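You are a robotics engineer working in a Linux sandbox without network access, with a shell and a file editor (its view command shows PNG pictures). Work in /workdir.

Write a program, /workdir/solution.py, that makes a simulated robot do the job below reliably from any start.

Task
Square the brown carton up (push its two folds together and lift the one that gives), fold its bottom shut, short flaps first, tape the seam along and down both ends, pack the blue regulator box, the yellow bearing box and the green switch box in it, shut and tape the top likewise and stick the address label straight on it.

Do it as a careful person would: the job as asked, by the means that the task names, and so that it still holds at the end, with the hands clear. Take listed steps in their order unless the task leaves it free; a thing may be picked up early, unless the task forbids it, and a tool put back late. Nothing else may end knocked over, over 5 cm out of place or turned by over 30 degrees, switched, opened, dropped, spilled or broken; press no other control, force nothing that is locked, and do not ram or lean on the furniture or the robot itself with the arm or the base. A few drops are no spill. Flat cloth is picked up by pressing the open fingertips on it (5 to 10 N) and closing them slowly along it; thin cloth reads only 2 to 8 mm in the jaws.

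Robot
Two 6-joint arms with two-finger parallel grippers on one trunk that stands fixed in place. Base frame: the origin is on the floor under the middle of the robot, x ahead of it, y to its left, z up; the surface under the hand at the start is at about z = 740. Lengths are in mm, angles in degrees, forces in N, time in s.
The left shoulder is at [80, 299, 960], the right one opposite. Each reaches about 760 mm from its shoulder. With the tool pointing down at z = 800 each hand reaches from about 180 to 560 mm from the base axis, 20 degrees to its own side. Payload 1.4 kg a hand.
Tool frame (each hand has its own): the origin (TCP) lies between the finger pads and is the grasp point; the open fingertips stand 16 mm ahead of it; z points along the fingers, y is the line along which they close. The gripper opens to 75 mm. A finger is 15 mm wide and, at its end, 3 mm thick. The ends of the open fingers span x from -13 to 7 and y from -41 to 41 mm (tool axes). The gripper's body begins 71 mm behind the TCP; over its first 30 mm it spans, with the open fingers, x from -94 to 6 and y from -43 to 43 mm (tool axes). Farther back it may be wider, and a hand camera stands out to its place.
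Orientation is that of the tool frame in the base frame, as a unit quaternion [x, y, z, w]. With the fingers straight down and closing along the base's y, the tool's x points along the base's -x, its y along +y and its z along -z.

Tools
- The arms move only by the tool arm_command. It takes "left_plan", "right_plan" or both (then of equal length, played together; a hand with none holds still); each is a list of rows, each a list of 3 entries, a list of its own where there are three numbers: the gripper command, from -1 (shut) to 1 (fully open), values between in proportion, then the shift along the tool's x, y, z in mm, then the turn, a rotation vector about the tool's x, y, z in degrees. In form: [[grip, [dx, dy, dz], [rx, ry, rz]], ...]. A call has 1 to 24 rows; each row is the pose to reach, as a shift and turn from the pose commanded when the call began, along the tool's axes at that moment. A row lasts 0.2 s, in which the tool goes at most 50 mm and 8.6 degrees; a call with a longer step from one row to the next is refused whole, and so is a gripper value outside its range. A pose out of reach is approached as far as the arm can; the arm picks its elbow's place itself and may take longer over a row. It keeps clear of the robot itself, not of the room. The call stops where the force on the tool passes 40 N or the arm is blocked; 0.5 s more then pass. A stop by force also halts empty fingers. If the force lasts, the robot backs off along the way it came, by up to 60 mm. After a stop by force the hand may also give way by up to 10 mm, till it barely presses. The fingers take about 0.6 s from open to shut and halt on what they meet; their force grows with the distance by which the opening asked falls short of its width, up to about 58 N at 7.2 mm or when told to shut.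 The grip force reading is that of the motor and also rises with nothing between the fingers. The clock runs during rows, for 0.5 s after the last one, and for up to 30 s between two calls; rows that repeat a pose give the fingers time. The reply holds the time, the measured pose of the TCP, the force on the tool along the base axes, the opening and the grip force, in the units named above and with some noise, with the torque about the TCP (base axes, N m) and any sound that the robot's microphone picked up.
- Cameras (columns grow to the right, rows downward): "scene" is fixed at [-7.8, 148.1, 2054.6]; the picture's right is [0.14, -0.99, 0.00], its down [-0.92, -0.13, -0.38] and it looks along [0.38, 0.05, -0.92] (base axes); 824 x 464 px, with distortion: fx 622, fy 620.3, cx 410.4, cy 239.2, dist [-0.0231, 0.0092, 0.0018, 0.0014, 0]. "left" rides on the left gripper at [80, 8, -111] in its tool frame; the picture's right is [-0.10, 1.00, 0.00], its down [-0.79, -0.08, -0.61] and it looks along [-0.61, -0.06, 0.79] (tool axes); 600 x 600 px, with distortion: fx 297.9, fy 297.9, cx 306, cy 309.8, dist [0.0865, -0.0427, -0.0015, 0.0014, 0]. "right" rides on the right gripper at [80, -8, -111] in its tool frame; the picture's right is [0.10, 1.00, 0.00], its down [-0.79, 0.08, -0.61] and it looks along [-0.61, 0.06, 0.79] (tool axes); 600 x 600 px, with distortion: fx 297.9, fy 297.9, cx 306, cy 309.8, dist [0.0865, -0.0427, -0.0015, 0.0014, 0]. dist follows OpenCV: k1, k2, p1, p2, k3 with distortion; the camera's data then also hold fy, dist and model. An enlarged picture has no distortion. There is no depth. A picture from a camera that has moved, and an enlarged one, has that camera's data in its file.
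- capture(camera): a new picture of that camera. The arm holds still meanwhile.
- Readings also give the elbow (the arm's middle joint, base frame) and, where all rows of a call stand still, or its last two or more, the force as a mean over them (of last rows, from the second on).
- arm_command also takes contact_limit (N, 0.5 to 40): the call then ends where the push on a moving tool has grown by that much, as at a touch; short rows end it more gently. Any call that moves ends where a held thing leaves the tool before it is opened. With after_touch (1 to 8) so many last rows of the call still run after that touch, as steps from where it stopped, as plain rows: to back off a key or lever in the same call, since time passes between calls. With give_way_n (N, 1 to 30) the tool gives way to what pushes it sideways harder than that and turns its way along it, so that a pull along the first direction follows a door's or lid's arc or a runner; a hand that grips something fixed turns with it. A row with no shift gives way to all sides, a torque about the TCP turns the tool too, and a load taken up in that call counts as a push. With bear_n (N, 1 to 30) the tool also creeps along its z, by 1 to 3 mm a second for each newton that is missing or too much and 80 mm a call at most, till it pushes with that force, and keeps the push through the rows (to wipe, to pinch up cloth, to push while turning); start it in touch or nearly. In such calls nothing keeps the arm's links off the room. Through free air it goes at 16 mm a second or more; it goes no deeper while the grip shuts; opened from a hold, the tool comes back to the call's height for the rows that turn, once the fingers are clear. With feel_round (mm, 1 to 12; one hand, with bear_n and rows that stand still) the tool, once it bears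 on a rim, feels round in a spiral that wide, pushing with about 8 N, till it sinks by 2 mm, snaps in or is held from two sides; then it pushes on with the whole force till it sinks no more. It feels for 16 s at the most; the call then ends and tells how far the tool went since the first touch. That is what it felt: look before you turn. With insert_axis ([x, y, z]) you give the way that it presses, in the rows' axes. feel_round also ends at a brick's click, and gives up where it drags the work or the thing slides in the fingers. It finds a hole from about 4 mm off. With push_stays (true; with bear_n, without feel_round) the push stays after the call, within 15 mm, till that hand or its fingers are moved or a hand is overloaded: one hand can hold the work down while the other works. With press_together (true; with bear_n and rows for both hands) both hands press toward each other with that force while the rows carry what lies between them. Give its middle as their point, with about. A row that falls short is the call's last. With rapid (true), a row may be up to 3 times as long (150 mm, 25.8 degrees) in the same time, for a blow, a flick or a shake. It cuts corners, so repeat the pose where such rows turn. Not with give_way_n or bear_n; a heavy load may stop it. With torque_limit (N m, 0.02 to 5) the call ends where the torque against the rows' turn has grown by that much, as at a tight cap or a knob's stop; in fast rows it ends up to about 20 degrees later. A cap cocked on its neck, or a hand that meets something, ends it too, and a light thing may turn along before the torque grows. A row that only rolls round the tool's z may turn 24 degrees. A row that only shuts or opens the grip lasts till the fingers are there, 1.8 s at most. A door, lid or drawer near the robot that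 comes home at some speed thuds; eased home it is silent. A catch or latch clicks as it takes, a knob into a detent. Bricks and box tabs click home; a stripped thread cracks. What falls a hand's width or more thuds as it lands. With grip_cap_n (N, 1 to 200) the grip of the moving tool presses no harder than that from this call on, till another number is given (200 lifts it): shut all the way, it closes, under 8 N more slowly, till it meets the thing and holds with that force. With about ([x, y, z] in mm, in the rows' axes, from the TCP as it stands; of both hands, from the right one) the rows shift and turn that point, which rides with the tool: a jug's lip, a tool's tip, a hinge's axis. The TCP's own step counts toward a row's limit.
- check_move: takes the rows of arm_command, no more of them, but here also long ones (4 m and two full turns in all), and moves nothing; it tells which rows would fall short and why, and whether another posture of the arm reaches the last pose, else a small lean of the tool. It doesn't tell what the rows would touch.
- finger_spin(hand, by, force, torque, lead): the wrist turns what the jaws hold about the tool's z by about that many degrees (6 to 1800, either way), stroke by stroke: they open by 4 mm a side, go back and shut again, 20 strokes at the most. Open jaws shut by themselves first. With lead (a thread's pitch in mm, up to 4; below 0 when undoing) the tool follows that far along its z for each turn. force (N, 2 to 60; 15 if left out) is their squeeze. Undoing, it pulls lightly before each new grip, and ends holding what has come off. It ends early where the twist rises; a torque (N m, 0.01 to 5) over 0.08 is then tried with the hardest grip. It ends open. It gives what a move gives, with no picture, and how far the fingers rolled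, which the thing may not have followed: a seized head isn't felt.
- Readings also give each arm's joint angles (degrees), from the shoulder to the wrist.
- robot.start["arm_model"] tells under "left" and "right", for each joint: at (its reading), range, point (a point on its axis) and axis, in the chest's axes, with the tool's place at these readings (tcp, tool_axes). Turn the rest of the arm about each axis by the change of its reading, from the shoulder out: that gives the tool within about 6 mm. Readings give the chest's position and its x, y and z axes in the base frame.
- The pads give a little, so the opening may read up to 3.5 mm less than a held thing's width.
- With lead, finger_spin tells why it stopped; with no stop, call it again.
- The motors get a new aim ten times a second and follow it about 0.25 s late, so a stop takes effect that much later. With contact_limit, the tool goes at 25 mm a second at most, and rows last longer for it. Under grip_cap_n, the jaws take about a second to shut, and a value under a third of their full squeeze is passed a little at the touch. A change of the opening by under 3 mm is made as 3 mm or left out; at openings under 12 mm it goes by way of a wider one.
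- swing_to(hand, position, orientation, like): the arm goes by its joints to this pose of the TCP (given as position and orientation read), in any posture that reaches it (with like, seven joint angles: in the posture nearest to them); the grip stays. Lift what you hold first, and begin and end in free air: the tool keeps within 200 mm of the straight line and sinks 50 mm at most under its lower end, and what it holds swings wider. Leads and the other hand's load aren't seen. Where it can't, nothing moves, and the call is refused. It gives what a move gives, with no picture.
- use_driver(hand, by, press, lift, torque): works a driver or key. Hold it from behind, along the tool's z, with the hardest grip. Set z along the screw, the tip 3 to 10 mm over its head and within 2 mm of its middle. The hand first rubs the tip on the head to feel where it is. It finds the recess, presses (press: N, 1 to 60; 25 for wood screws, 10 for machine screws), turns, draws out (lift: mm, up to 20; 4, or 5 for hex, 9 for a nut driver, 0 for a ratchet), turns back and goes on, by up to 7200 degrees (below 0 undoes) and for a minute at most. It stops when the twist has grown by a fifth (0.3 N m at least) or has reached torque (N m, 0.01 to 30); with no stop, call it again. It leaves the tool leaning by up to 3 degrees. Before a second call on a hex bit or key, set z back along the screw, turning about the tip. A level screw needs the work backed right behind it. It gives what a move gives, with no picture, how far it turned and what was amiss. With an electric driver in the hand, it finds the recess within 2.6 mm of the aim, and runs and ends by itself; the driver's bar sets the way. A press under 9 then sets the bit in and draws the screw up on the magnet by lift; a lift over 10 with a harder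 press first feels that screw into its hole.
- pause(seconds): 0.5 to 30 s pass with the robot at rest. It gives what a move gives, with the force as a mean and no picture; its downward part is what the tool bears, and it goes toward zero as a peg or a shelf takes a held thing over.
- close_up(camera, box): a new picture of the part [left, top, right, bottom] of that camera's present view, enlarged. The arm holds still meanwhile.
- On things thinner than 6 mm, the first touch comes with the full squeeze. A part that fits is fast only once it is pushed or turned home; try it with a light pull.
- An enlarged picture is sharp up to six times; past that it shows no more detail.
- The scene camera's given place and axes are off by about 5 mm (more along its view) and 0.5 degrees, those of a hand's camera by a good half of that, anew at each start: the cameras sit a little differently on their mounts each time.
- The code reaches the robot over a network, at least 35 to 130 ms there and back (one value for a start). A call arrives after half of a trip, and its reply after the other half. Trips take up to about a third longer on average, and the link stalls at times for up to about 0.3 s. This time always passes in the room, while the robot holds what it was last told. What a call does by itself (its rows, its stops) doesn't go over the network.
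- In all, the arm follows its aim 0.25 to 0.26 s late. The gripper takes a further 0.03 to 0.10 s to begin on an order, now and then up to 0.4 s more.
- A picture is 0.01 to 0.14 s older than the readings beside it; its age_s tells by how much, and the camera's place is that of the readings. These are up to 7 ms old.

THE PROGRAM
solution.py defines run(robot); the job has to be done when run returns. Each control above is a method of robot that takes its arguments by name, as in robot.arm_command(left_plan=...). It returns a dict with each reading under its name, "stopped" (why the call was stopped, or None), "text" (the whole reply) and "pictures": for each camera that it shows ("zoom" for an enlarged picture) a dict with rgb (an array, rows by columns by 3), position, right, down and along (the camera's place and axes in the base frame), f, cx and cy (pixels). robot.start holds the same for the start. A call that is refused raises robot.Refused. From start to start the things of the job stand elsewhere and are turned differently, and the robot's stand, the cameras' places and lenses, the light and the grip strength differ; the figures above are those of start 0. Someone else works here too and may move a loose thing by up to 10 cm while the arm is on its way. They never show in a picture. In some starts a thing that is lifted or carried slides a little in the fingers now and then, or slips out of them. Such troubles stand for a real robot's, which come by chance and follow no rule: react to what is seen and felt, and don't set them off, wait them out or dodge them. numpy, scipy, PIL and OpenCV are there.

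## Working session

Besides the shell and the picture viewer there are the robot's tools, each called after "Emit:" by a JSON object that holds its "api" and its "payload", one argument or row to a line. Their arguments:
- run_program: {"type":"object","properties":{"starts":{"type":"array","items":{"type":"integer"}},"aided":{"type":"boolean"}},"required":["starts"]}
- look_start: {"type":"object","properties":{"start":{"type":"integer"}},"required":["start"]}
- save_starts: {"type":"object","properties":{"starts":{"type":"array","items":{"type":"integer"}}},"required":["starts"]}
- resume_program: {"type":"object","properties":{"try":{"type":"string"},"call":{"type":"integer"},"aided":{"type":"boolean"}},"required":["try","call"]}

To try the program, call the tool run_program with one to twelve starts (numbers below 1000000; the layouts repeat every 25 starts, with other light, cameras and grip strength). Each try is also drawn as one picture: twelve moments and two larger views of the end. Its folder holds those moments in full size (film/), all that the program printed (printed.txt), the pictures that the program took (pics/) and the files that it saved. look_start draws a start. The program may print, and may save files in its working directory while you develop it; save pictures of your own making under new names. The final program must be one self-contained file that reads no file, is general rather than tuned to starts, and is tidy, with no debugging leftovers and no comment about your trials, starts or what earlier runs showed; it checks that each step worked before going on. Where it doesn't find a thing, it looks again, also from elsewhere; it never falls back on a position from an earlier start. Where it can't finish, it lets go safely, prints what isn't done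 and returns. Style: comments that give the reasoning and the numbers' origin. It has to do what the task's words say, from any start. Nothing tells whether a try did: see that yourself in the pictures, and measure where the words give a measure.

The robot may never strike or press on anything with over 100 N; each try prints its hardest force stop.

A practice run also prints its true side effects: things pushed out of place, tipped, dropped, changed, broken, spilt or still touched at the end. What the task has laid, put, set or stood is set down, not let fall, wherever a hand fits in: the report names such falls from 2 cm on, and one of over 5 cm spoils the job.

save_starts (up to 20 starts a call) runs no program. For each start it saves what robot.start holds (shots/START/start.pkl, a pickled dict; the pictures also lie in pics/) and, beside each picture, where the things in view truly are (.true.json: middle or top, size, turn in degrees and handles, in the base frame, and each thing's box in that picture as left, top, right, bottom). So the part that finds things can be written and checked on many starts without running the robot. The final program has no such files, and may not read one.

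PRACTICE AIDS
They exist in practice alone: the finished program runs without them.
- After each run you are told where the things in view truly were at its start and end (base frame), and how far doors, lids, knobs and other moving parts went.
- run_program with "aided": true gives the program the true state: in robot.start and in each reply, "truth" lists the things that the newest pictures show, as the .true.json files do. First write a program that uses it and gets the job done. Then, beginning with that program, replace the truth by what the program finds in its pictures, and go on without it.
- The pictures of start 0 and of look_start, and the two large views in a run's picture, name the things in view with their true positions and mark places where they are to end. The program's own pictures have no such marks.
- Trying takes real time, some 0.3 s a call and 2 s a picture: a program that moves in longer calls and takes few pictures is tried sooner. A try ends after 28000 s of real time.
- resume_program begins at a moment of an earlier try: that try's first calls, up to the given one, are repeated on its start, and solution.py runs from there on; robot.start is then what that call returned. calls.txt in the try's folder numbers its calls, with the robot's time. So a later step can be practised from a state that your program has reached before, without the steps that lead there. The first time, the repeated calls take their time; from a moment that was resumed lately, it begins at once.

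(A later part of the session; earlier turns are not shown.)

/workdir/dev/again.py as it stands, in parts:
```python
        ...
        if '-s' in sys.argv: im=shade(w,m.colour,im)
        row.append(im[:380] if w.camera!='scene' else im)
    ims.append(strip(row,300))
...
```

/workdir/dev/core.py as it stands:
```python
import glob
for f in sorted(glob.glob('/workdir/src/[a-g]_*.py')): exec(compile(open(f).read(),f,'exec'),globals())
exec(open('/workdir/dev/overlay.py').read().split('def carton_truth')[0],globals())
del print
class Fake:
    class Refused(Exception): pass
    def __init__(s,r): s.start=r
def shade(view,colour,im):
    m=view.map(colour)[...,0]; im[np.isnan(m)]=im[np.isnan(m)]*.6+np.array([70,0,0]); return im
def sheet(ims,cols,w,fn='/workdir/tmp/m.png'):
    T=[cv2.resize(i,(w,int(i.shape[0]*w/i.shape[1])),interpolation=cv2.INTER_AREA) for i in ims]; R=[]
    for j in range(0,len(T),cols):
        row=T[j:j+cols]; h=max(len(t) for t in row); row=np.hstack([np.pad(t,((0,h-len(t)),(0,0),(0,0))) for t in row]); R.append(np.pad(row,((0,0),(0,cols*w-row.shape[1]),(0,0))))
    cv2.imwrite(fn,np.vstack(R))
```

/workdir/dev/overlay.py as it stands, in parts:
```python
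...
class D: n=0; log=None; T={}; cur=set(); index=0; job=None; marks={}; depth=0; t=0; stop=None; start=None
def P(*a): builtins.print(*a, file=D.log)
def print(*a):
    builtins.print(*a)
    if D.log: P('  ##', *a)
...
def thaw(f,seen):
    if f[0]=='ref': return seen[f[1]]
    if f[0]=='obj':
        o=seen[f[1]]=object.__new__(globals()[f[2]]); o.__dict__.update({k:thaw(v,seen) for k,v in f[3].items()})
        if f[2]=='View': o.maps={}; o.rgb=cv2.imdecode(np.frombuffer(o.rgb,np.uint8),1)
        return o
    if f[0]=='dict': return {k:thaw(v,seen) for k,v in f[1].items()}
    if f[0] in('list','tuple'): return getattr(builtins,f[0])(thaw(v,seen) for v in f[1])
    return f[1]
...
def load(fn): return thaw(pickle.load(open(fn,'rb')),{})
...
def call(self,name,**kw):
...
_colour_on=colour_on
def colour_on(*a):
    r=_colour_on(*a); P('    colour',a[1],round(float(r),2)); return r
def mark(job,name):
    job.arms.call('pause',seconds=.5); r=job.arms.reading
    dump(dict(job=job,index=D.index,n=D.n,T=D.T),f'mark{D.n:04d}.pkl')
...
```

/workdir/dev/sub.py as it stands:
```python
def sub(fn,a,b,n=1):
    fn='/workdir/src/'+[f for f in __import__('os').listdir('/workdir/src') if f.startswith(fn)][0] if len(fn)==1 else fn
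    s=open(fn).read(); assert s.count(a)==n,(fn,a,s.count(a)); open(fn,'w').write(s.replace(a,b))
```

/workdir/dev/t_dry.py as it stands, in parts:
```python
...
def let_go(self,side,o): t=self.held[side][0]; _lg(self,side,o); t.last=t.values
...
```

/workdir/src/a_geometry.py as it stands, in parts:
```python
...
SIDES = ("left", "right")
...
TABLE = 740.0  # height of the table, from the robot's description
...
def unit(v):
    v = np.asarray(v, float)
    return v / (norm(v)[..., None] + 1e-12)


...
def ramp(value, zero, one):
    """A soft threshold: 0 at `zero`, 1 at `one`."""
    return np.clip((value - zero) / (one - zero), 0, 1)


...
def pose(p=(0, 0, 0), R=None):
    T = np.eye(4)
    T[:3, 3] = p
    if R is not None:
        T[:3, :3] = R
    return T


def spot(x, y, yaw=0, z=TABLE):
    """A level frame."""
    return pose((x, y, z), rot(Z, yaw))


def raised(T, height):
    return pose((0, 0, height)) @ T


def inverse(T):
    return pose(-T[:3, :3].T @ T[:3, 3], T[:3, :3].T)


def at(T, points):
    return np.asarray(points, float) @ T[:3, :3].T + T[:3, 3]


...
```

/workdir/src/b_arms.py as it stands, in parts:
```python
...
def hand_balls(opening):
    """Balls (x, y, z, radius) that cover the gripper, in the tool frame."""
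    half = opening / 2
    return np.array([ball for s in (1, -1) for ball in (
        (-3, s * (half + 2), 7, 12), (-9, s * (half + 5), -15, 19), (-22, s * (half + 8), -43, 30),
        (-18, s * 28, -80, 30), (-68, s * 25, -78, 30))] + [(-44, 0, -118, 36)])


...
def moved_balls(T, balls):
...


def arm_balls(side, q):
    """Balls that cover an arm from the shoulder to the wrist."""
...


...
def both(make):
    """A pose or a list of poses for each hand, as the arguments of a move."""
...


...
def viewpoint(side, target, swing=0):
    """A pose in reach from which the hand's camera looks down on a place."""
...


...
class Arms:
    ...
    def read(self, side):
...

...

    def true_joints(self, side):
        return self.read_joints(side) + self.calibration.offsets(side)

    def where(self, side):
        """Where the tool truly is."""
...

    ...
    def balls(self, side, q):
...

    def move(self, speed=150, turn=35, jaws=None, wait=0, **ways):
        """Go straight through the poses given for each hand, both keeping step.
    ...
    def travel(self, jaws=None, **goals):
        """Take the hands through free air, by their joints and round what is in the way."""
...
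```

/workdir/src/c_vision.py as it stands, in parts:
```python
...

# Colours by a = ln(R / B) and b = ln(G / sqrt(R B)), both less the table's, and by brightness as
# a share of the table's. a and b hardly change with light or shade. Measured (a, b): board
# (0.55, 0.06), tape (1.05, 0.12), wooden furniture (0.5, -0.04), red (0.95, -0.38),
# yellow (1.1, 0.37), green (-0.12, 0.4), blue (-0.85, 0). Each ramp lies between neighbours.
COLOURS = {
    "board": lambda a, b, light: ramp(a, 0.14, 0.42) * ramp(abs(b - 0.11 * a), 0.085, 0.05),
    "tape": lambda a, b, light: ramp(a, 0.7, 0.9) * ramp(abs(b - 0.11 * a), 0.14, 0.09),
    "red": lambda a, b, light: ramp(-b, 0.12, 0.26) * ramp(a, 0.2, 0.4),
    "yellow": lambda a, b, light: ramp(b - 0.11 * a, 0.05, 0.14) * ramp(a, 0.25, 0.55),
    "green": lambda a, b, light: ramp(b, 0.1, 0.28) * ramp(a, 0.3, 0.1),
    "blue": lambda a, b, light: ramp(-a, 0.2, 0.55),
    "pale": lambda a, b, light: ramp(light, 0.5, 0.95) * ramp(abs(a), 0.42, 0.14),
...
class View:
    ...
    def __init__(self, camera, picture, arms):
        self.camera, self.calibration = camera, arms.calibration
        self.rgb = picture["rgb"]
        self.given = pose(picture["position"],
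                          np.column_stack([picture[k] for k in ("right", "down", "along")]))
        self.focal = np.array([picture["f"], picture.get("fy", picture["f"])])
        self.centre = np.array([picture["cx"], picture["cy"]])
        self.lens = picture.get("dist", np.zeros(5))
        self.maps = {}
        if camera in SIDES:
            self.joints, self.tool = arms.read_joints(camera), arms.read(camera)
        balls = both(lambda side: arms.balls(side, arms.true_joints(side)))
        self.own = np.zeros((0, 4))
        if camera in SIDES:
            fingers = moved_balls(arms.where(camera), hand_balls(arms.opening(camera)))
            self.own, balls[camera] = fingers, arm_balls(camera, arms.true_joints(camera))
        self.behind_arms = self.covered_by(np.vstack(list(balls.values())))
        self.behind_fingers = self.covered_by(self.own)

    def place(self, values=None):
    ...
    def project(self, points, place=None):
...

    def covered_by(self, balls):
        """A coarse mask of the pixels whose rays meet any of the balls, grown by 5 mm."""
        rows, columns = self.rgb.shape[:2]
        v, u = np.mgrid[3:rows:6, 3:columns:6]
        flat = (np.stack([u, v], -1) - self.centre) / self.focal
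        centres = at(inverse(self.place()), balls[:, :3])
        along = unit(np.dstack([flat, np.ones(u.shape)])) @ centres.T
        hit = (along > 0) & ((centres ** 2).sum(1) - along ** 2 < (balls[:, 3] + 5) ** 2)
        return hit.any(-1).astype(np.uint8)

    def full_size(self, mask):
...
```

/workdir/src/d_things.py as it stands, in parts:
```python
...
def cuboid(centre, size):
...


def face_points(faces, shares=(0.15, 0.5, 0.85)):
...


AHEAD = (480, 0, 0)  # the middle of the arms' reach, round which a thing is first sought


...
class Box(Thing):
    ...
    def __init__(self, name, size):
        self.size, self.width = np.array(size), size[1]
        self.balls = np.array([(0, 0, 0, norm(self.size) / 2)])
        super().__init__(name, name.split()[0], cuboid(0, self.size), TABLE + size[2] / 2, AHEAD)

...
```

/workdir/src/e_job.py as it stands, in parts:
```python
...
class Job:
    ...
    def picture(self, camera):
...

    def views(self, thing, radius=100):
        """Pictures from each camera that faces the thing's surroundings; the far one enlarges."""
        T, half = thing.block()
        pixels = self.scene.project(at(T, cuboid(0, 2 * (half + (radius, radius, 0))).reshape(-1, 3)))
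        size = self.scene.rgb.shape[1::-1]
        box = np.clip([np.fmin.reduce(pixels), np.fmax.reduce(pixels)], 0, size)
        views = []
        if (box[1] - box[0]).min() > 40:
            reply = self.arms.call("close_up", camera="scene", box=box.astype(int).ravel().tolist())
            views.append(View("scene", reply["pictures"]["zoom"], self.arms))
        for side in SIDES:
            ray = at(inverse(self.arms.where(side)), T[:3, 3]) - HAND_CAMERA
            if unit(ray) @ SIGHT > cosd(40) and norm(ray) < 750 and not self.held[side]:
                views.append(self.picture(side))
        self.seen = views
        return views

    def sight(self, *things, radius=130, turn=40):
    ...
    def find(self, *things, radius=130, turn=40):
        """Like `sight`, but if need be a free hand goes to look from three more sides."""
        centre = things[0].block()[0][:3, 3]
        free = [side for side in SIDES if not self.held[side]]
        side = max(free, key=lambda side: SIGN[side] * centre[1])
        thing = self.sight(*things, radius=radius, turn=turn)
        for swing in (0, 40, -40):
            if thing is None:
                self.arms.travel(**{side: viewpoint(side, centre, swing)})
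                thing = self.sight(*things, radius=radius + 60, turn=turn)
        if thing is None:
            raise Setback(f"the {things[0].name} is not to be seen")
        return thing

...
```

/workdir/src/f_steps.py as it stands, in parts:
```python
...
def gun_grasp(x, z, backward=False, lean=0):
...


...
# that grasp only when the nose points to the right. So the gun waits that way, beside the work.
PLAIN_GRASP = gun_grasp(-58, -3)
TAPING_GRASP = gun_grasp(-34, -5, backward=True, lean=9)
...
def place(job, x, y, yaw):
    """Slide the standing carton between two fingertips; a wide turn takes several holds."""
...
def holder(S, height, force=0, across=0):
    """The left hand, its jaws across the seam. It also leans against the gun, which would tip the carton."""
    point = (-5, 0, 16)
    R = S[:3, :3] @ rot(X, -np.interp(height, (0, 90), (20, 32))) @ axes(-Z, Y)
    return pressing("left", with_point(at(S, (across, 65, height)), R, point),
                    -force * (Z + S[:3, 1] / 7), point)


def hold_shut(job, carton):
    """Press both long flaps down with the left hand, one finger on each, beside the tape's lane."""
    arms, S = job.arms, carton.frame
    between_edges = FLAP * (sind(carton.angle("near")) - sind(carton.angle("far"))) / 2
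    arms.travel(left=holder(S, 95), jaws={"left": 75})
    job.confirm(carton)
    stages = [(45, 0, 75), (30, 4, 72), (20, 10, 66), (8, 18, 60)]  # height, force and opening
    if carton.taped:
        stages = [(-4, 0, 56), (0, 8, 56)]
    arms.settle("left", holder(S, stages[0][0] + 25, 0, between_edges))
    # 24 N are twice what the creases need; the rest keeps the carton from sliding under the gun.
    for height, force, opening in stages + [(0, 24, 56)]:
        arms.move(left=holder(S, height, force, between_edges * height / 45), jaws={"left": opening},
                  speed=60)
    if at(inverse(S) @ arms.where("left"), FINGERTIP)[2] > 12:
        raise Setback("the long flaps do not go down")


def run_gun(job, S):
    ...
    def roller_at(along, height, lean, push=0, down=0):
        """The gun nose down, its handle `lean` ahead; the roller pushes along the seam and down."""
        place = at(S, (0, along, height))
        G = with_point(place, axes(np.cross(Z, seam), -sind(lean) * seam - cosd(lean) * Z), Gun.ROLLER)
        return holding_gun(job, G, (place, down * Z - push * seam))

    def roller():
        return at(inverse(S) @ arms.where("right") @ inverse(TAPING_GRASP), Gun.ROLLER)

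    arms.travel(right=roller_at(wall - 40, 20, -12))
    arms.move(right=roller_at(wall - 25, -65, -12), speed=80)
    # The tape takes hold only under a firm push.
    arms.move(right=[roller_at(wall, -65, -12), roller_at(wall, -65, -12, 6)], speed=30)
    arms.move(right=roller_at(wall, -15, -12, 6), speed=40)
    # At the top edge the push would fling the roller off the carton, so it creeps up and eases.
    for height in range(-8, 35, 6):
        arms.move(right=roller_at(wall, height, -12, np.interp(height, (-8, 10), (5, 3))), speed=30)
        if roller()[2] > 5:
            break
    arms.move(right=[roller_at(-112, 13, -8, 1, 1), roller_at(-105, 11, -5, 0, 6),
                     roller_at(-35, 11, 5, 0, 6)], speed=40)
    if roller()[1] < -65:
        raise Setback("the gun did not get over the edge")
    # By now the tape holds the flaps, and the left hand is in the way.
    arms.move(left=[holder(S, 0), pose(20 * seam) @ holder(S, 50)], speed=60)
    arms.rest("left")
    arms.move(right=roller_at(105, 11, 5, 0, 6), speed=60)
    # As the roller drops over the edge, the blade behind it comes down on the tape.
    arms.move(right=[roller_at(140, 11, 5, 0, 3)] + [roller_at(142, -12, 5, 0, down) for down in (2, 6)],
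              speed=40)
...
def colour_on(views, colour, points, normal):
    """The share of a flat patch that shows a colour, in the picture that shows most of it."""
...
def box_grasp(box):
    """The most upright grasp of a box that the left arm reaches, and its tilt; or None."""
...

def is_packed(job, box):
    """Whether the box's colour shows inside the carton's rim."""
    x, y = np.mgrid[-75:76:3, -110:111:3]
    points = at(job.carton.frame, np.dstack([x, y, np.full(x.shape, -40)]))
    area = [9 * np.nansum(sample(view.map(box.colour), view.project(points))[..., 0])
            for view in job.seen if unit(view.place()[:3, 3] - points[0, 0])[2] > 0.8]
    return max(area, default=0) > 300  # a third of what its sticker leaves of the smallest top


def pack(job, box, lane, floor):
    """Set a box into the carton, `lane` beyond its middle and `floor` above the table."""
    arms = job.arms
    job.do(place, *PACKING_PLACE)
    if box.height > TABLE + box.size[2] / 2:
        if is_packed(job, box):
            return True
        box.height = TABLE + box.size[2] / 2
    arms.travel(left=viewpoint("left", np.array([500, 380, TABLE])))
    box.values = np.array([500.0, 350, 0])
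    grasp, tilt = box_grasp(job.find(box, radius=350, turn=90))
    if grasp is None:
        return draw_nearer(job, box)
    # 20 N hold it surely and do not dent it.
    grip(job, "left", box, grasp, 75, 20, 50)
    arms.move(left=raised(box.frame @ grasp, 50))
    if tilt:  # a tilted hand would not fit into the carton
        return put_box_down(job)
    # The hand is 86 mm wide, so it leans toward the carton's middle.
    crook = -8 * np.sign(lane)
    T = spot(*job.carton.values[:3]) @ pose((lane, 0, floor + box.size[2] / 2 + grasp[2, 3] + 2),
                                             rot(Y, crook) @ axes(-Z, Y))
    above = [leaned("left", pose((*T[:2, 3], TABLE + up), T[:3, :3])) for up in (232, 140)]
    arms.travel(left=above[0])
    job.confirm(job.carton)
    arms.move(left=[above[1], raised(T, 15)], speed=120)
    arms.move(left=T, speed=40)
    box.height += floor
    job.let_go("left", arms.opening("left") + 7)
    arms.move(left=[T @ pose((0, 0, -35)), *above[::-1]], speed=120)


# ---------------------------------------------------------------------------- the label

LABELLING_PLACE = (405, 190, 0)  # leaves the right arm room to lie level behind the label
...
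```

View /workdir/tmp/m.png

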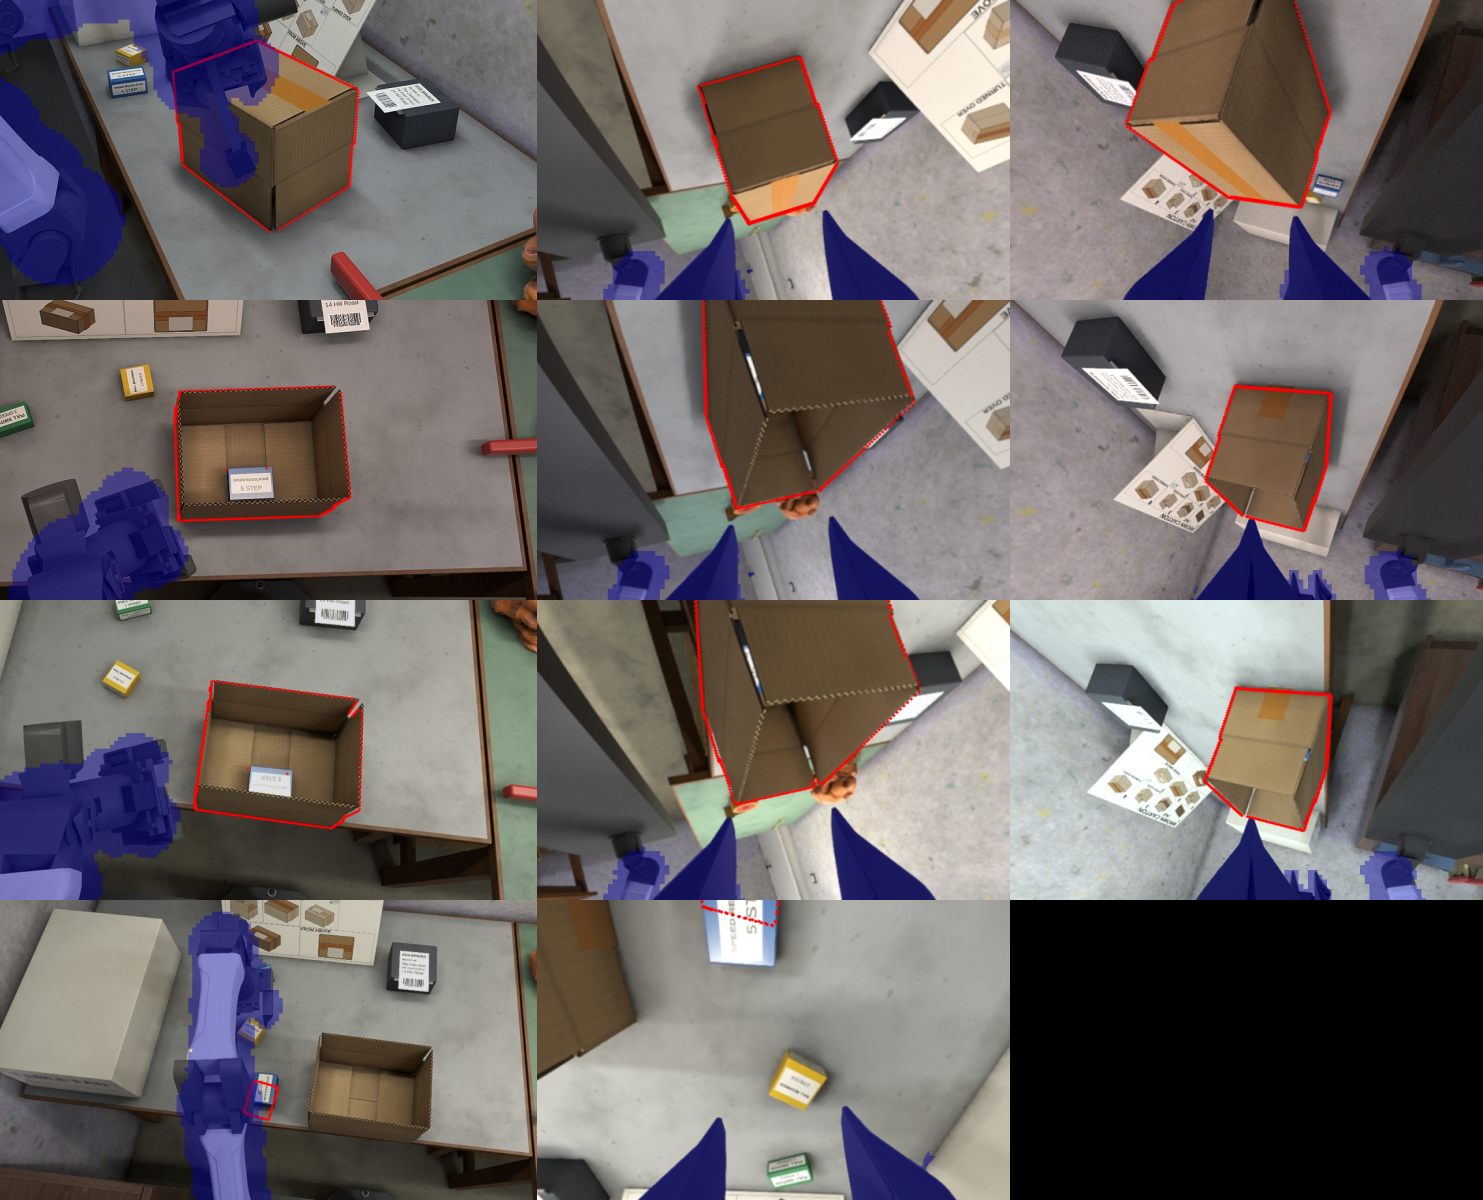

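```bash
cd /workdir && for s in 13 1 16; do echo == $s; grep -n -A14 "run_gun:1591\|run_gun:1590" runs/073_start$s/log.txt | head -0; awk '/take_gun/{c++} c==2' runs/073_start$s/log.txt | sed -n 2,18p | grep -v "^STEP" | tr '\n' ' ' | sed 's/  */ /g; s/run_gun:[0-9]* r//g; s/ \([0-9]*\)  tip/\n\1 tip/g' | cut -c1-150; echo;  grep "tape \[" runs/073_start$s/log.txt | tr '\n' ' '; grep -h "grip:1174" runs/073_start$s/log.txt | head -3 | cut -c1-100; grep "see.*Gun" runs/073_start$s/log.txt | cut -c1-130 | sed -n 4,7p; done
```

```text
== 13

274 tip[ 503 -289 1116] e[ -1 -2 -42] r[ 1 8 -1] F[ 6 -1 -0] o22.0 roller [ 2.7 -178.9 21.7]
275 tip[ 499 -274 1037] e[ -6 -2 -36] r[ 0 7 -0] F[-1 -1 -2] o22.0 roller [ 3.6 -163.5 -57.5]
276 tip[ 493 -244 1032] e[ 8 -31 -30] r[-6 3 -7] F[ 2 -4 -5] o22.0 roller [ 2.3 -128.7 -60.5]
277 tip[ 490 -244 1072] e[ 8 -32 -42] r[-6 5 -7] F[ 2 -5 -8] o22.0 roller [ -2.9 -128.5 -19.8]
278 tip[ 491 -245 1078] e[ 6 -27 -44] r[-5 5 -6] F[ 2 -3 -7] o22.0 roller [ -2. -129.2 -13.6]
279 tip[ 492 -244 1086] e[ 6 -23 -44] r[-5 6 -5] F[ 2 -4 -7] o22.0 roller [ -1.5 -129.7 -6.2]
280 tip[ 492 -244 1094] e[ 4 -19 -43] r[-4 6 -4] F[ 0 -2 -8] o22.0 roller [ 0. -129.7 1.5]
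281 tip[ 490 -238 1104] e[ 2 -9 -41] r[-2 6 -2] F[-1 -0 -7] o22.0 roller [ 1.1 -120.6 12.8] !! 282 heard: rip, rip, rip 

  tape [False, False, False]   tape [False, np.True_, False]   tape [False, np.True_, False]   tape [False, np.True_, False]   tape [False, np.True_, False]     53 grip:1174 r tip[ 343 -271  751] e[3 1 7] r[ 0 -0  0] F[-2  0  4] o21.8
    271 grip:1174 r tip[ 415 -438  746] e[ 1 -1  4] r[ 0 -1  0] F[ 0 -0  2] o22.0
    318 grip:1174 r tip[ 414 -432  748] e[ 2 -1  3] r[-0 -1  0] F[ 1 -1  2] o22.0
  see 61 Gun#0 sr s=0.86 [ 430.8 -477.2  -89.8] (0.4s) TRUE [448.0, -471.0, 769.0] yaw-89 tilt0
  see 250 Gun#0 s s=0.88 [ 433.2 -473.   -91. ] (0.2s) TRUE [448.0, -471.0, 769.0] yaw-89 tilt0 (old)
  see 268 Gun#0 slr s=0.44 [ 432.3 -474.4  -89.8] (1.3s) TRUE [448.0, -471.0, 769.0] yaw-89 tilt0
  see 299 Gun#0 s s=0.89 [ 430.6 -466.4  -90.7] (0.2s) TRUE [445.0, -464.0, 769.0] yaw-89 tilt0 (old)
== 1

288 tip[ 516 -286 1116] e[ 2 -3 -40] r[ 1 8 -1] F[ 2 -1 -4] o21.9 roller [ 4.1 -180.2 22.1]
289 tip[ 509 -270 1037] e[ -5 -1 -34] r[ 0 7 -0] F[ 0 -1 -1] o21.9 roller [ 4.2 -163.7 -57.7]
290 tip[ 502 -242 1032] e[ 11 -32 -27] r[-6 2 -7] F[ 2 -5 -3] o21.9 roller [ 2. -129.6 -60. ] !! 291 heard: rip
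291 tip[ 500 -242 1070] e[ 11 -32 -41] r[-6 4 -7] F[ 2 -6 -8] o21.9 roller [ -3.2 -128.6 -21.9] !! 292 heard: rip
292 tip[ 500 -242 1078] e[ 9 -27 -42] r[-5 5 -6] F[ 5 -5 -5] o21.9 roller [ -2.9 -129.9 -14.1]
293 tip[ 500 -242 1084] e[ 7 -23 -44] r[-4 5 -5] F[ 2 -4 -8] o21.9 roller [ -2.4 -130. -8.1]
294 tip[ 501 -242 1094] e[ 6 -19 -42] r[-3 6 -5] F[ 1 -3 -6] o21.9 roller [ -0.3 -130. 1.2]
295 tip[ 497 -230 1103] e[ 0 -4 -40] r[-0 7 -1] F[-2 -1 -8] o21.9 

  tape [False, False, False]   tape [np.True_, np.True_, False]   tape [np.True_, np.True_, np.True_]     53 grip:1174 r tip[ 365 -238  749] e[ 1 -0  6] r[ 0 -0  0] F[-2  0  5] o21.8
    285 grip:1174 r tip[ 417 -439  747] e[ 3 -2  4] r[ 0 -0 -0] F[-1  1  2] o21.9
    381 grip:1174 r tip[ 412 -432  747] e[ 1 -2  3] r[-0 -0 -0] F[-2  1  3] o21.9
  see 61 Gun#0 sr s=0.67 [ 431.7 -475.3  -89.6] (1.0s) TRUE [447.0, -464.0, 769.0] yaw-89 tilt0
  see 264 Gun#0 s s=0.91 [ 435.3 -473.1  -89.4] (0.2s) TRUE [447.0, -464.0, 769.0] yaw-89 tilt0 (old)
  see 282 Gun#0 slr s=0.44 [ 431.5 -472.7  -90. ] (1.2s) TRUE [447.0, -464.0, 769.0] yaw-89 tilt0
  see 362 Gun#0 s s=0.91 [ 432.6 -465.4  -88.7] (0.2s) TRUE [444.0, -456.0, 769.0] yaw-89 tilt0 (old)
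== 16

274 tip[ 516 -285 1117] e[ -3 -3 -40] r[ 1 8 -1] F[ 2 -1 -4] o22.0 roller [ 2.9 -179.9 22.3]
275 tip[ 510 -269 1037] e[ -8 -1 -35] r[ 1 7 -0] F[-0 -1 -1] o22.0 roller [ 3.7 -163.6 -58. ]
276 tip[ 501 -237 1030] e[ 5 -30 -29] r[-6 3 -6] F[ 3 -7 -5] o22.0 roller [ 1.1 -125.5 -61.7] !! 277 heard: rip
277 tip[ 500 -238 1070] e[ 5 -30 -41] r[-6 4 -6] F[ 2 -4 -10] o22.0 roller [ -3.2 -125.2 -21.9] !! 278 heard: rip
278 tip[ 500 -239 1078] e[ 3 -25 -42] r[-5 5 -5] F[ 2 -2 -7] o22.0 roller [ -3.2 -126.1 -13.8]
279 tip[ 501 -238 1084] e[ 2 -21 -43] r[-4 6 -4] F[-1 -2 -7] o22.0 roller [ -2.6 -125.9 -7.1]
280 tip[ 501 -236 1096] e[ 1 -15 -39] r[-2 6 -3] F[-0 -2 -6] o22.0 roller [ 0.4 -121.5 4.8]
281 tip[ 499 -231 1100] e[ -2 -7 -42] r[-1 7 -1] F[-1 -1 -7] o22.0 

  tape [False, np.False_, False]   tape [np.True_, np.True_, False]   tape [np.True_, np.True_, np.True_]     53 grip:1174 r tip[ 502 -213  756] e[ 1  1 16] r[ 1 -0  0] F[-2 -1  5] o21.7
    271 grip:1174 r tip[ 417 -439  748] e[ 3 -1  3] r[-0 -1 -0] F[ 1 -1  3] o22.0
    367 grip:1174 r tip[ 414 -433  748] e[ 3 -2  4] r[-0 -1 -0] F[-0  0  2] o22.0
  see 61 Gun#0 sr s=0.73 [ 432.5 -476.8  -89.6] (0.4s) TRUE [422.0, -484.0, 769.0] yaw-92 tilt0
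  see 250 Gun#0 s s=0.65 [ 434.3 -472.8  -89.2] (0.5s) TRUE [422.0, -484.0, 769.0] yaw-92 tilt0 (old)
  see 268 Gun#0 slr s=0.35 [ 434.2 -468.7  -89.4] (1.3s) TRUE [422.0, -484.0, 769.0] yaw-92 tilt0
  see 348 Gun#0 s s=0.67 [ 429.8 -466.6  -89. ] (0.6s) TRUE [417.0, -477.0, 769.0] yaw-91 tilt0 (old)
```

```bash
cd /workdir && python3 - <<'E'
s=open('dev/again.py').read().replace("row.append(im[:380] if w.camera!='scene' else im)","row.append(im[:380] if w.camera!='scene' and '-f' not in sys.argv else im)")
open('dev/again.py','w').write(s)
E
python3 dev/again.py -s -c -f 073_start13/v0268 073_start16/v0268 073_start16/v0250 073_start16/v0050; grep -B3 -A6 "grip:1169" runs/073_start16/log.txt | head -12 | cut -c1-130
```

```text
/073_start13/v0268.pkl Gun 0 0.44 [ 432.3 -474.4  -89.8] 1.2s
/073_start16/v0268.pkl Gun 0 0.35 [ 434.2 -468.7  -89.4] 1.1s
/073_start16/v0250.pkl Gun 0 0.65 [ 434.3 -472.8  -89.2] 0.4s
/073_start16/v0050.pkl Gun 0 0.89 [ 552.8 -186.6   11.8] 0.4s
  see 42 Gun#0 slr s=0.81 [ 550.1 -187.2   11.2] (1.3s) TRUE [549.0, -196.0, 769.0] yaw10 tilt0
STEP 43 t=66 [3] move_gun  #0
  see 46 Gun#0 slr s=0.87 [ 551.  -188.2   11.3] (0.6s) TRUE [549.0, -196.0, 769.0] yaw10 tilt0
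    47 grip:1169 r tip[ 498 -217  824] e[-2 -1  4] r[0 0 0] F[-10  -2  -1] o50.2
  see 50 Gun#0 slr s=0.89 [ 552.8 -186.6   11.8] (0.6s) TRUE [549.0, -196.0, 769.0] yaw10 tilt0
    51 grip:1173 r tip[ 504 -215  761] e[ 2 -1 10] r[ 0 -1 -0] F[ 2 -1  2] o50.2
    52 grip:1173 r tip[ 503 -215  759] e[ 2 -1 19] r[ 0 -0 -0] F[ 1 -0  5] o50.2
    53 grip:1174 r tip[ 502 -213  756] e[ 1  1 16] r[ 1 -0  0] F[-2 -1  5] o21.7
    54 take_gun:1182 r tip[ 499 -216  787] e[-16  -5 -23] r[-1  5 -0] F[-7 -1 -4] o21.7
    55 put_gun:1187 r tip[ 413 -414  792] e[-11   8 -13] r[2 3 0] F[ 5 -1 -4] o21.7
--
    260 hold_shut:1574 l tip[405  14 930] e[ 21 -14  52] r[-7 -7  0] F[-3  3 14] o59.3
```

View /workdir/tmp/m.png

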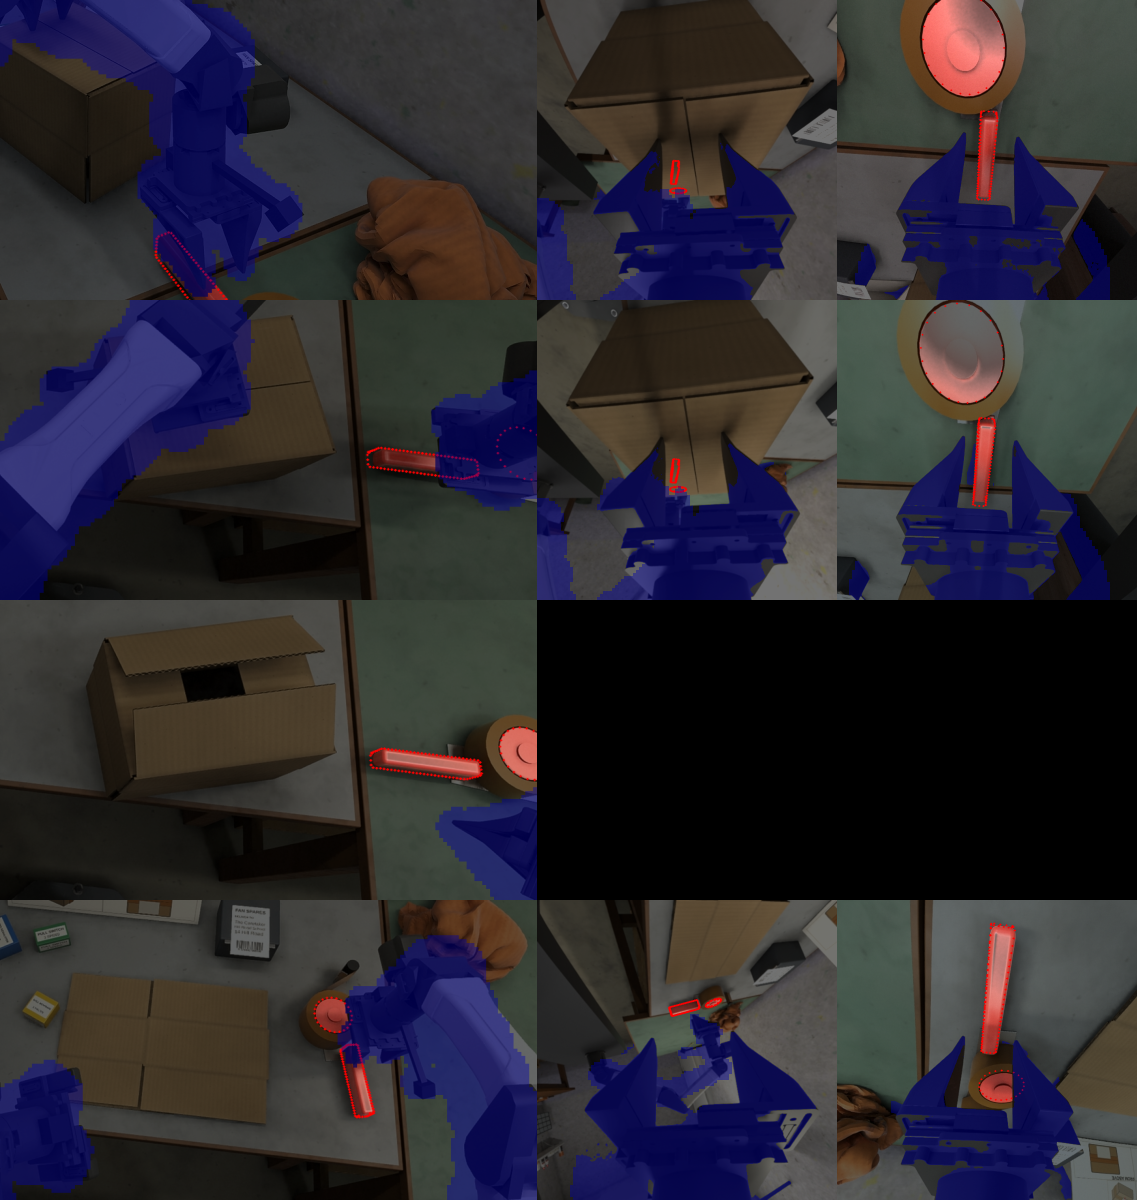

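```bash
cd /workdir && cat > /tmp/a.py <<'E'
exec(open('/workdir/dev/core.py').read())
def probe(f,vi,pts):
    d=load(f'runs/{f}.pkl'); w=d['views'][vi]; g=w.calibration.grey[w.camera]
    for p in pts:
        u,v=w.project(np.array(p,float)).astype(int); c=w.rgb[v-2:v+3,u-2:u+3].reshape(-1,3).mean(0); e=(c+4)/g; l=np.log(e)
        print(f,w.camera,c,'a %.2f b %.2f light %.2f'%(l[0]-l[2],l[1]-(l[0]+l[2])/2,e.mean()))
G=spot(434.2,-468.7,-89.4,769)
probe('073_start16/v0268',2,at(G,[(39,9.5,24),(60,9.5,24),(20,9.5,24),(39,35,24),(39,-15,24),(-80,-17,17),(39,55,24)]))
probe('073_start16/v0486',1,at(spot(387.4,343.6,2,760),[(34,0,20),(-34,0,20),(0,25,20),(0,-25,20)]))
probe('073_start16/v0505',0,at(spot(360,96,90,766),[(35,0,20),(-35,0,20),(0,25,20),(0,-25,20),(0,0,20)]))
E
python3 /tmp/a.py
```

```text
073_start16/v0268 right [221.  187.6 180.9] a 0.25 b -0.10 light 1.12
073_start16/v0268 right [220.7 218.6 215.8] a 0.08 b -0.04 light 1.24
073_start16/v0268 right [221.5 146.  138.8] a 0.51 b -0.22 light 0.97
073_start16/v0268 right [220.  161.  153.7] a 0.41 b -0.17 light 1.02
073_start16/v0268 right [220.7 182.8 177.9] a 0.27 b -0.12 light 1.11
073_start16/v0268 right [190.8  79.1  70.8] a 1.01 b -0.41 light 0.66
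073_start16/v0268 right [220.1 190.7 119.7] a 0.65 b 0.12 light 1.01
073_start16/v0486 left [125.6 154.7 192.8] a -0.47 b -0.02 light 0.77
073_start16/v0486 left [205.1 216.2 226.4] a -0.15 b -0.01 light 1.05
073_start16/v0486 left [ 52.5  94.  149.8] a -1.05 b 0.03 light 0.49
073_start16/v0486 left [ 58.4  99.5 157.2] a -1.00 b 0.01 light 0.52
073_start16/v0505 scene [177.3 184.4 193.3] a -0.15 b -0.02 light 1.25
073_start16/v0505 scene [174.9 179.6 185.9] a -0.13 b -0.02 light 1.22
073_start16/v0505 scene [75.6 61.8 45.4] a 0.41 b 0.03 light 0.43
073_start16/v0505 scene [152.5 166.8 189.7] a -0.28 b -0.04 light 1.15
073_start16/v0505 scene [216.8 218.6 214. ] a -0.05 b -0.01 light 1.46
```

```bash
cd /workdir && grep -rn "heard" dev/lab.py dev/steps.py | head -5; grep -m3 -n "heard" runs/073_start1/calls.txt; head -c 600 runs/073_start1/calls.txt; python3 - <<'E'
exec(open('/workdir/dev/core.py').read())
st=load('runs/073_start13/mark0293.pkl'); r=st['job'].arms.reading; print(r.keys()); print(r['text'][-400:])
E
```

```text
1 1.2 s pause
2 6.9 s arm_command
3 9.7 s arm_command
4 10.5 s swing_to
5 11.3 s swing_to
6 11.3 s close_up
7 11.5 s capture
8 11.6 s capture
9 14.5 s pause
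10 14.8 s close_up
11 15.0 s capture
12 15.1 s capture
13 19.7 s arm_command
14 19.8 s capture
15 19.9 s capture
16 24.2 s arm_command
17 24.2 s capture
18 24.4 s capture
19 28.8 s arm_command
20 28.9 s capture
21 29.1 s capture
22 34.9 s arm_command
23 40.1 s arm_command
24 40.2 s capture
25 40.3 s capture
26 44.7 s arm_command
27 44.8 s capture
28 44.9 s capture
29 49.2 s arm_command
30 49.3 s capture
31 49.4 s capture
32 53.2 s arm_commdict_keys(['stopped', 'text', 't', 'left_position', 'left_orientation', 'left_ft_force', 'left_mean force', 'left_moment', 'left_opening', 'left_finger_force', 'left_joint angles', 'left_elbow', 'right_position', 'right_orientation', 'right_ft_force', 'right_mean force', 'right_moment', 'right_opening', 'right_finger_force', 'right_joint angles', 'right_elbow', 'chest position', 'chest axes', 'truth'])
ight_orientation: [0.714, -0.694, 0.079, 0.053]
right_ft_force: [-0.6, 0.4, -0.9]
right_mean force: [0.04, 0.14, -1.48]
right_moment: [0.05, -0.06, -0.02]
right_opening: 50.0
right_finger_force: 0.1
right_joint angles: [-8.8, 27.8, 0.0, 107.5, 40.8, 100.2, -100.8]
right_elbow: [201.0, -322.1, 1193.9]
chest position: [-0.1, 0.0, 960.0]
chest axes: [[1.0, 0.0, 0.0], [0.0, 1.0, 0.0], [0.0, 0.0, 1.0]]
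```

```bash
cd /workdir && python3 - <<'E'
exec(open('dev/sub.py').read())
# --- vision
sub('c','''        balls = both(lambda side: arms.balls(side, arms.true_joints(side)))
        self.own = np.zeros((0, 4))
        if camera in SIDES:
            fingers = moved_balls(arms.where(camera), hand_balls(arms.opening(camera)))
            self.own, balls[camera] = fingers, arm_balls(camera, arms.true_joints(camera))
        self.behind_arms = self.covered_by(np.vstack(list(balls.values())))
        self.behind_fingers = self.covered_by(self.own)
''','''        balls = both(lambda side: arms.balls(side, arms.true_joints(side)))
        fingers = np.zeros((0, 4))
        if camera in SIDES:
            fingers = moved_balls(arms.where(camera), hand_balls(arms.opening(camera)))
            balls[camera] = arm_balls(camera, arms.true_joints(camera))
        self.behind_arms = self.covered_by(np.vstack(list(balls.values())))
        self.behind_fingers = self.covered_by(fingers)
''')
sub('c','''    def covered_by(self, balls):
        """A coarse mask of the pixels whose rays meet any of the balls, grown by 5 mm."""
        rows, columns = self.rgb.shape[:2]
        v, u = np.mgrid[3:rows:6, 3:columns:6]
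        flat = (np.stack([u, v], -1) - self.centre) / self.focal
        centres = at(inverse(self.place()), balls[:, :3])
        along = unit(np.dstack([flat, np.ones(u.shape)])) @ centres.T
        hit = (along > 0) & ((centres ** 2).sum(1) - along ** 2 < (balls[:, 3] + 5) ** 2)
        return hit.any(-1).astype(np.uint8)
''','''    def rays(self):
        """The directions of every sixth pixel, which is fine enough for masks."""
        rows, columns = self.rgb.shape[:2]
        v, u = np.mgrid[3:rows:6, 3:columns:6]
        flat = (np.stack([u, v], -1) - self.centre) / self.focal
        return unit(np.dstack([flat, np.ones(u.shape)])) @ self.place()[:3, :3].T

    def covered_by(self, balls):
        """The mask of the rays that meet any of the balls, grown by 5 mm."""
        centres = balls[:, :3] - self.place()[:3, 3]
        along = self.rays() @ centres.T
        hit = (along > 0) & ((centres ** 2).sum(1) - along ** 2 < (balls[:, 3] + 5) ** 2)
        return hit.any(-1).astype(np.uint8)

    def hide_behind(self, T, half, height):
        """Also mark the rays that meet a block before they have come down to this height."""
        eye, rays = self.place()[:3, 3], self.rays()
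        ends = (np.array([-half, half])[:, None, None] - at(inverse(T), eye)) / (rays @ T[:3, :3])
        enters, leaves = ends.min(0).max(-1), ends.max(0).min(-1)
        self.behind_arms |= (0 < enters) & (enters < leaves) & (eye[2] + enters * rays[..., 2] > height)
''')
s=open('src/c_vision.py').read().replace('behind_arms','hidden'); open('src/c_vision.py','w').write(s)
sub('c','''Each ramp lies between neighbours.
COLOURS = {''','''Each ramp lies between neighbours.
def unglared(value, light, usual):
    """The glossy things pale where they mirror the lamp; they grow as much brighter than usual."""
    return value * np.clip(light / usual, 1, 2)


COLOURS = {''')
s=open('src/c_vision.py').read()
i=s.index('# Colours by a'); j=s.index('def unglared'); k=s.index('COLOURS = {')
s=s[:i]+s[j:k]+s[i:j]+s[k:]; open('src/c_vision.py','w').write(s)
sub('c','''"red": lambda a, b, light: ramp(-b, 0.12, 0.26) * ramp(a, 0.2, 0.4),''','''"red": lambda a, b, light: ramp(unglared(-b, light, 0.6), 0.12, 0.26) * ramp(a, 0.1, 0.25),''')
sub('c','''"green": lambda a, b, light: ramp(b, 0.1, 0.28) * ramp(a, 0.3, 0.1),''','''"green": lambda a, b, light: ramp(unglared(b, light, 0.6), 0.1, 0.28) * ramp(a, 0.3, 0.1),''')
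sub('c','''"blue": lambda a, b, light: ramp(-a, 0.2, 0.55),''','''"blue": lambda a, b, light: ramp(unglared(-a, light, 0.6), 0.2, 0.55),''')
# --- job
sub('e','''        self.seen = views
        return views
''','''        for view in views if thing.name != "carton" else ():
            view.hide_behind(*self.arms.blocks["carton"], T[2, 3] + half[2] + 10)
        self.seen = views
        return views
''')
sub('e','''        """Like `sight`, but if need be a free hand goes to look from three more sides."""''','''        """Like `sight`, but if need be a free hand goes to look: there, nearer, farther and aside."""''')
sub('e','''        for swing in (0, 40, -40):
            if thing is None:
                self.arms.travel(**{side: viewpoint(side, centre, swing)})
''','''        for shift, swing in ((0, 0), (-120, 0), (120, 0), (0, 40), (0, -40)):
            if thing is None:
                self.arms.travel(**{side: viewpoint(side, centre + shift * X, swing)})
''')
# --- things
sub('d','''cuboid(0, self.size), TABLE + size[2] / 2, AHEAD)''','''cuboid(0, self.size), TABLE + size[2] / 2, LEFT)''')
sub('d','''AHEAD = (480, 0, 0)  # the middle of the arms' reach, round which a thing is first sought
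''','''# The middles of both arms' reach and of the left one's, round which things are first sought.
AHEAD, LEFT = (480, 0, 0), (480, 380, 0)
''')
# --- steps
sub('f','PLAIN_GRASP = gun_grasp(-58, -3)','PLAIN_GRASP = gun_grasp(-66, -3)')
sub('f','(across, 65, height)','(across, 60, height)')
sub('f','''    # 24 N are twice what the creases need; the rest keeps the carton from sliding under the gun.
    for height, force, opening in stages + [(0, 24, 56)]:''','''    # The creases need 12 N; the rest keeps the carton from sliding under the gun.
    for height, force, opening in stages + [(0, 27, 56)]:''')
sub('f','''    arms.move(right=roller_at(wall - 25, -65, -12), speed=80)
    # The tape takes hold only under a firm push.
    arms.move(right=[roller_at(wall, -65, -12), roller_at(wall, -65, -12, 6)], speed=30)
    arms.move(right=roller_at(wall, -15, -12, 6), speed=40)
''','''    # The tape takes hold only under a firm push; it is then heard to rip off the roll.
    for push in (7, 9):
        arms.move(right=[roller_at(wall - 25, height, -12) for height in (-15, -65)], speed=80)
        arms.move(right=[roller_at(wall, -65, -12), roller_at(wall, -65, -12, 5)], speed=30)
        wall = roller()[1]
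        arms.move(right=[roller_at(wall, height, -12, push) for height in (-65, -15)], speed=40)
        if arms.heard("rip"):
            break
''')
sub('f','np.interp(height, (-8, 10), (5, 3))','np.interp(height, (-8, 10), (5, 2))')
sub('f','roller_at(-35, 11, 5, 0, 6)], speed=40)\n    if roller()[1] < -65:','roller_at(-40, 11, 5, 0, 6)], speed=40)\n    if roller()[1] < -70:')
sub('b','''    def true_joints(self, side):''','''    def heard(self, sound):
        """Whether the microphone picked this up during the last call."""
        return any(line.startswith("heard") and sound in line for line in self.reading["text"].split("\\n"))

    def true_joints(self, side):''')
s=open('src/f_steps.py').read()
i=s.index('def is_packed'); j=s.index('def pack(')
open('src/f_steps.py','w').write(s[:i]+s[j:])
sub('f','''    if box.height > TABLE + box.size[2] / 2:
        if is_packed(job, box):
            return True
        box.height = TABLE + box.size[2] / 2
    arms.travel(left=viewpoint("left", np.array([500, 380, TABLE])))
    box.values = np.array([500.0, 350, 0])
    grasp, tilt = box_grasp(job.find(box, radius=350, turn=90))
''','''    grasp, tilt = box_grasp(job.find(box, radius=300, turn=90))
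''')
sub('f','''    box.height += floor
    job.let_go("left", arms.opening("left") + 7)
    arms.move(left=[T @ pose((0, 0, -35)), *above[::-1]], speed=120)
''','''    job.let_go("left", arms.opening("left") + 7)
    arms.move(left=[T @ pose((0, 0, -35)), *above[::-1]], speed=120)
    # Glare may take all colour from its top, but without the box the board would show there.
    top = at(raised(box.frame, floor), face_points(box.local[:1]))
    return colour_on([job.picture("left")], "board", top, Z) < 0.4
''')
s=open('dev/core.py').read(); open('dev/core.py','w').write(s)
s=open('dev/overlay.py').read()
s=s.replace("if f[2]=='View': o.maps={};","if f[2]=='View': o.__dict__.setdefault('hidden',o.__dict__.get('behind_arms')); o.maps={};")
s=s.replace("def colour_on(*a):\n    r=_colour_on(*a); P('    colour',a[1],round(float(r),2)); return r","def colour_on(*a):\n    r=_colour_on(*a); P('    colour',a[1],round(float(r),2))\n    if a[1]=='board': im=a[0][0].rgb[...,::-1].copy(); [cv2.circle(im,tuple(p.astype(int)),2,(0,0,255),-1) for p in a[0][0].project(a[2]) if np.isfinite(p).all()]; cv2.imwrite(f'in{D.n:04d}.jpg',im)\n    return r")
open('dev/overlay.py','w').write(s)
E
python3 dev/again.py 073_start13/v0268 073_start16/v0268 073_start16/v0250 073_start16/v0050 069_start12/v0042 069_start12/v0046 073_start16/v0483 073_start1/v0473; dev/build.sh 'dict(strict=1)'; grep STEP runs/073_start13/log.txt | sed -n 17,22p
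```

```text
/073_start13/v0268.pkl Gun 0 0.45 [ 432.2 -474.5  -90. ] 1.4s
/073_start16/v0268.pkl Gun 0 0.36 [ 434.3 -468.8  -89.3] 1.3s
/073_start16/v0250.pkl Gun 0 0.65 [ 434.2 -472.4  -89.4] 0.5s
/073_start16/v0050.pkl Gun 0 0.9 [ 552.9 -186.7   11.9] 0.5s
/069_start12/v0042.pkl Gun 0 0.3 [ 519.2 -185.1   81.2] 1.6s
/069_start12/v0046.pkl Gun 0 0.6 [ 482.7 -170.6   23.5] 1.8s
/073_start16/v0483.pkl Box 0 0.29 [359.2 356.9  49.9] 0.4s
s/073_start1/v0473.pkl Box 0 0.61 [473.7 402.2 -72. ] 0.2s
STEP 181 t=342 [10] place [440, -30, 10] #0
STEP 192 t=359 [10] place [440, -30, 10] #1
STEP 198 t=371 [11] fold_long_flap ['near'] #0
STEP 210 t=396 [11] fold_long_flap ['near'] #1
STEP 216 t=407 [12] fold_long_flap ['far'] #0
STEP 227 t=433 [12] fold_long_flap ['far'] #1
```

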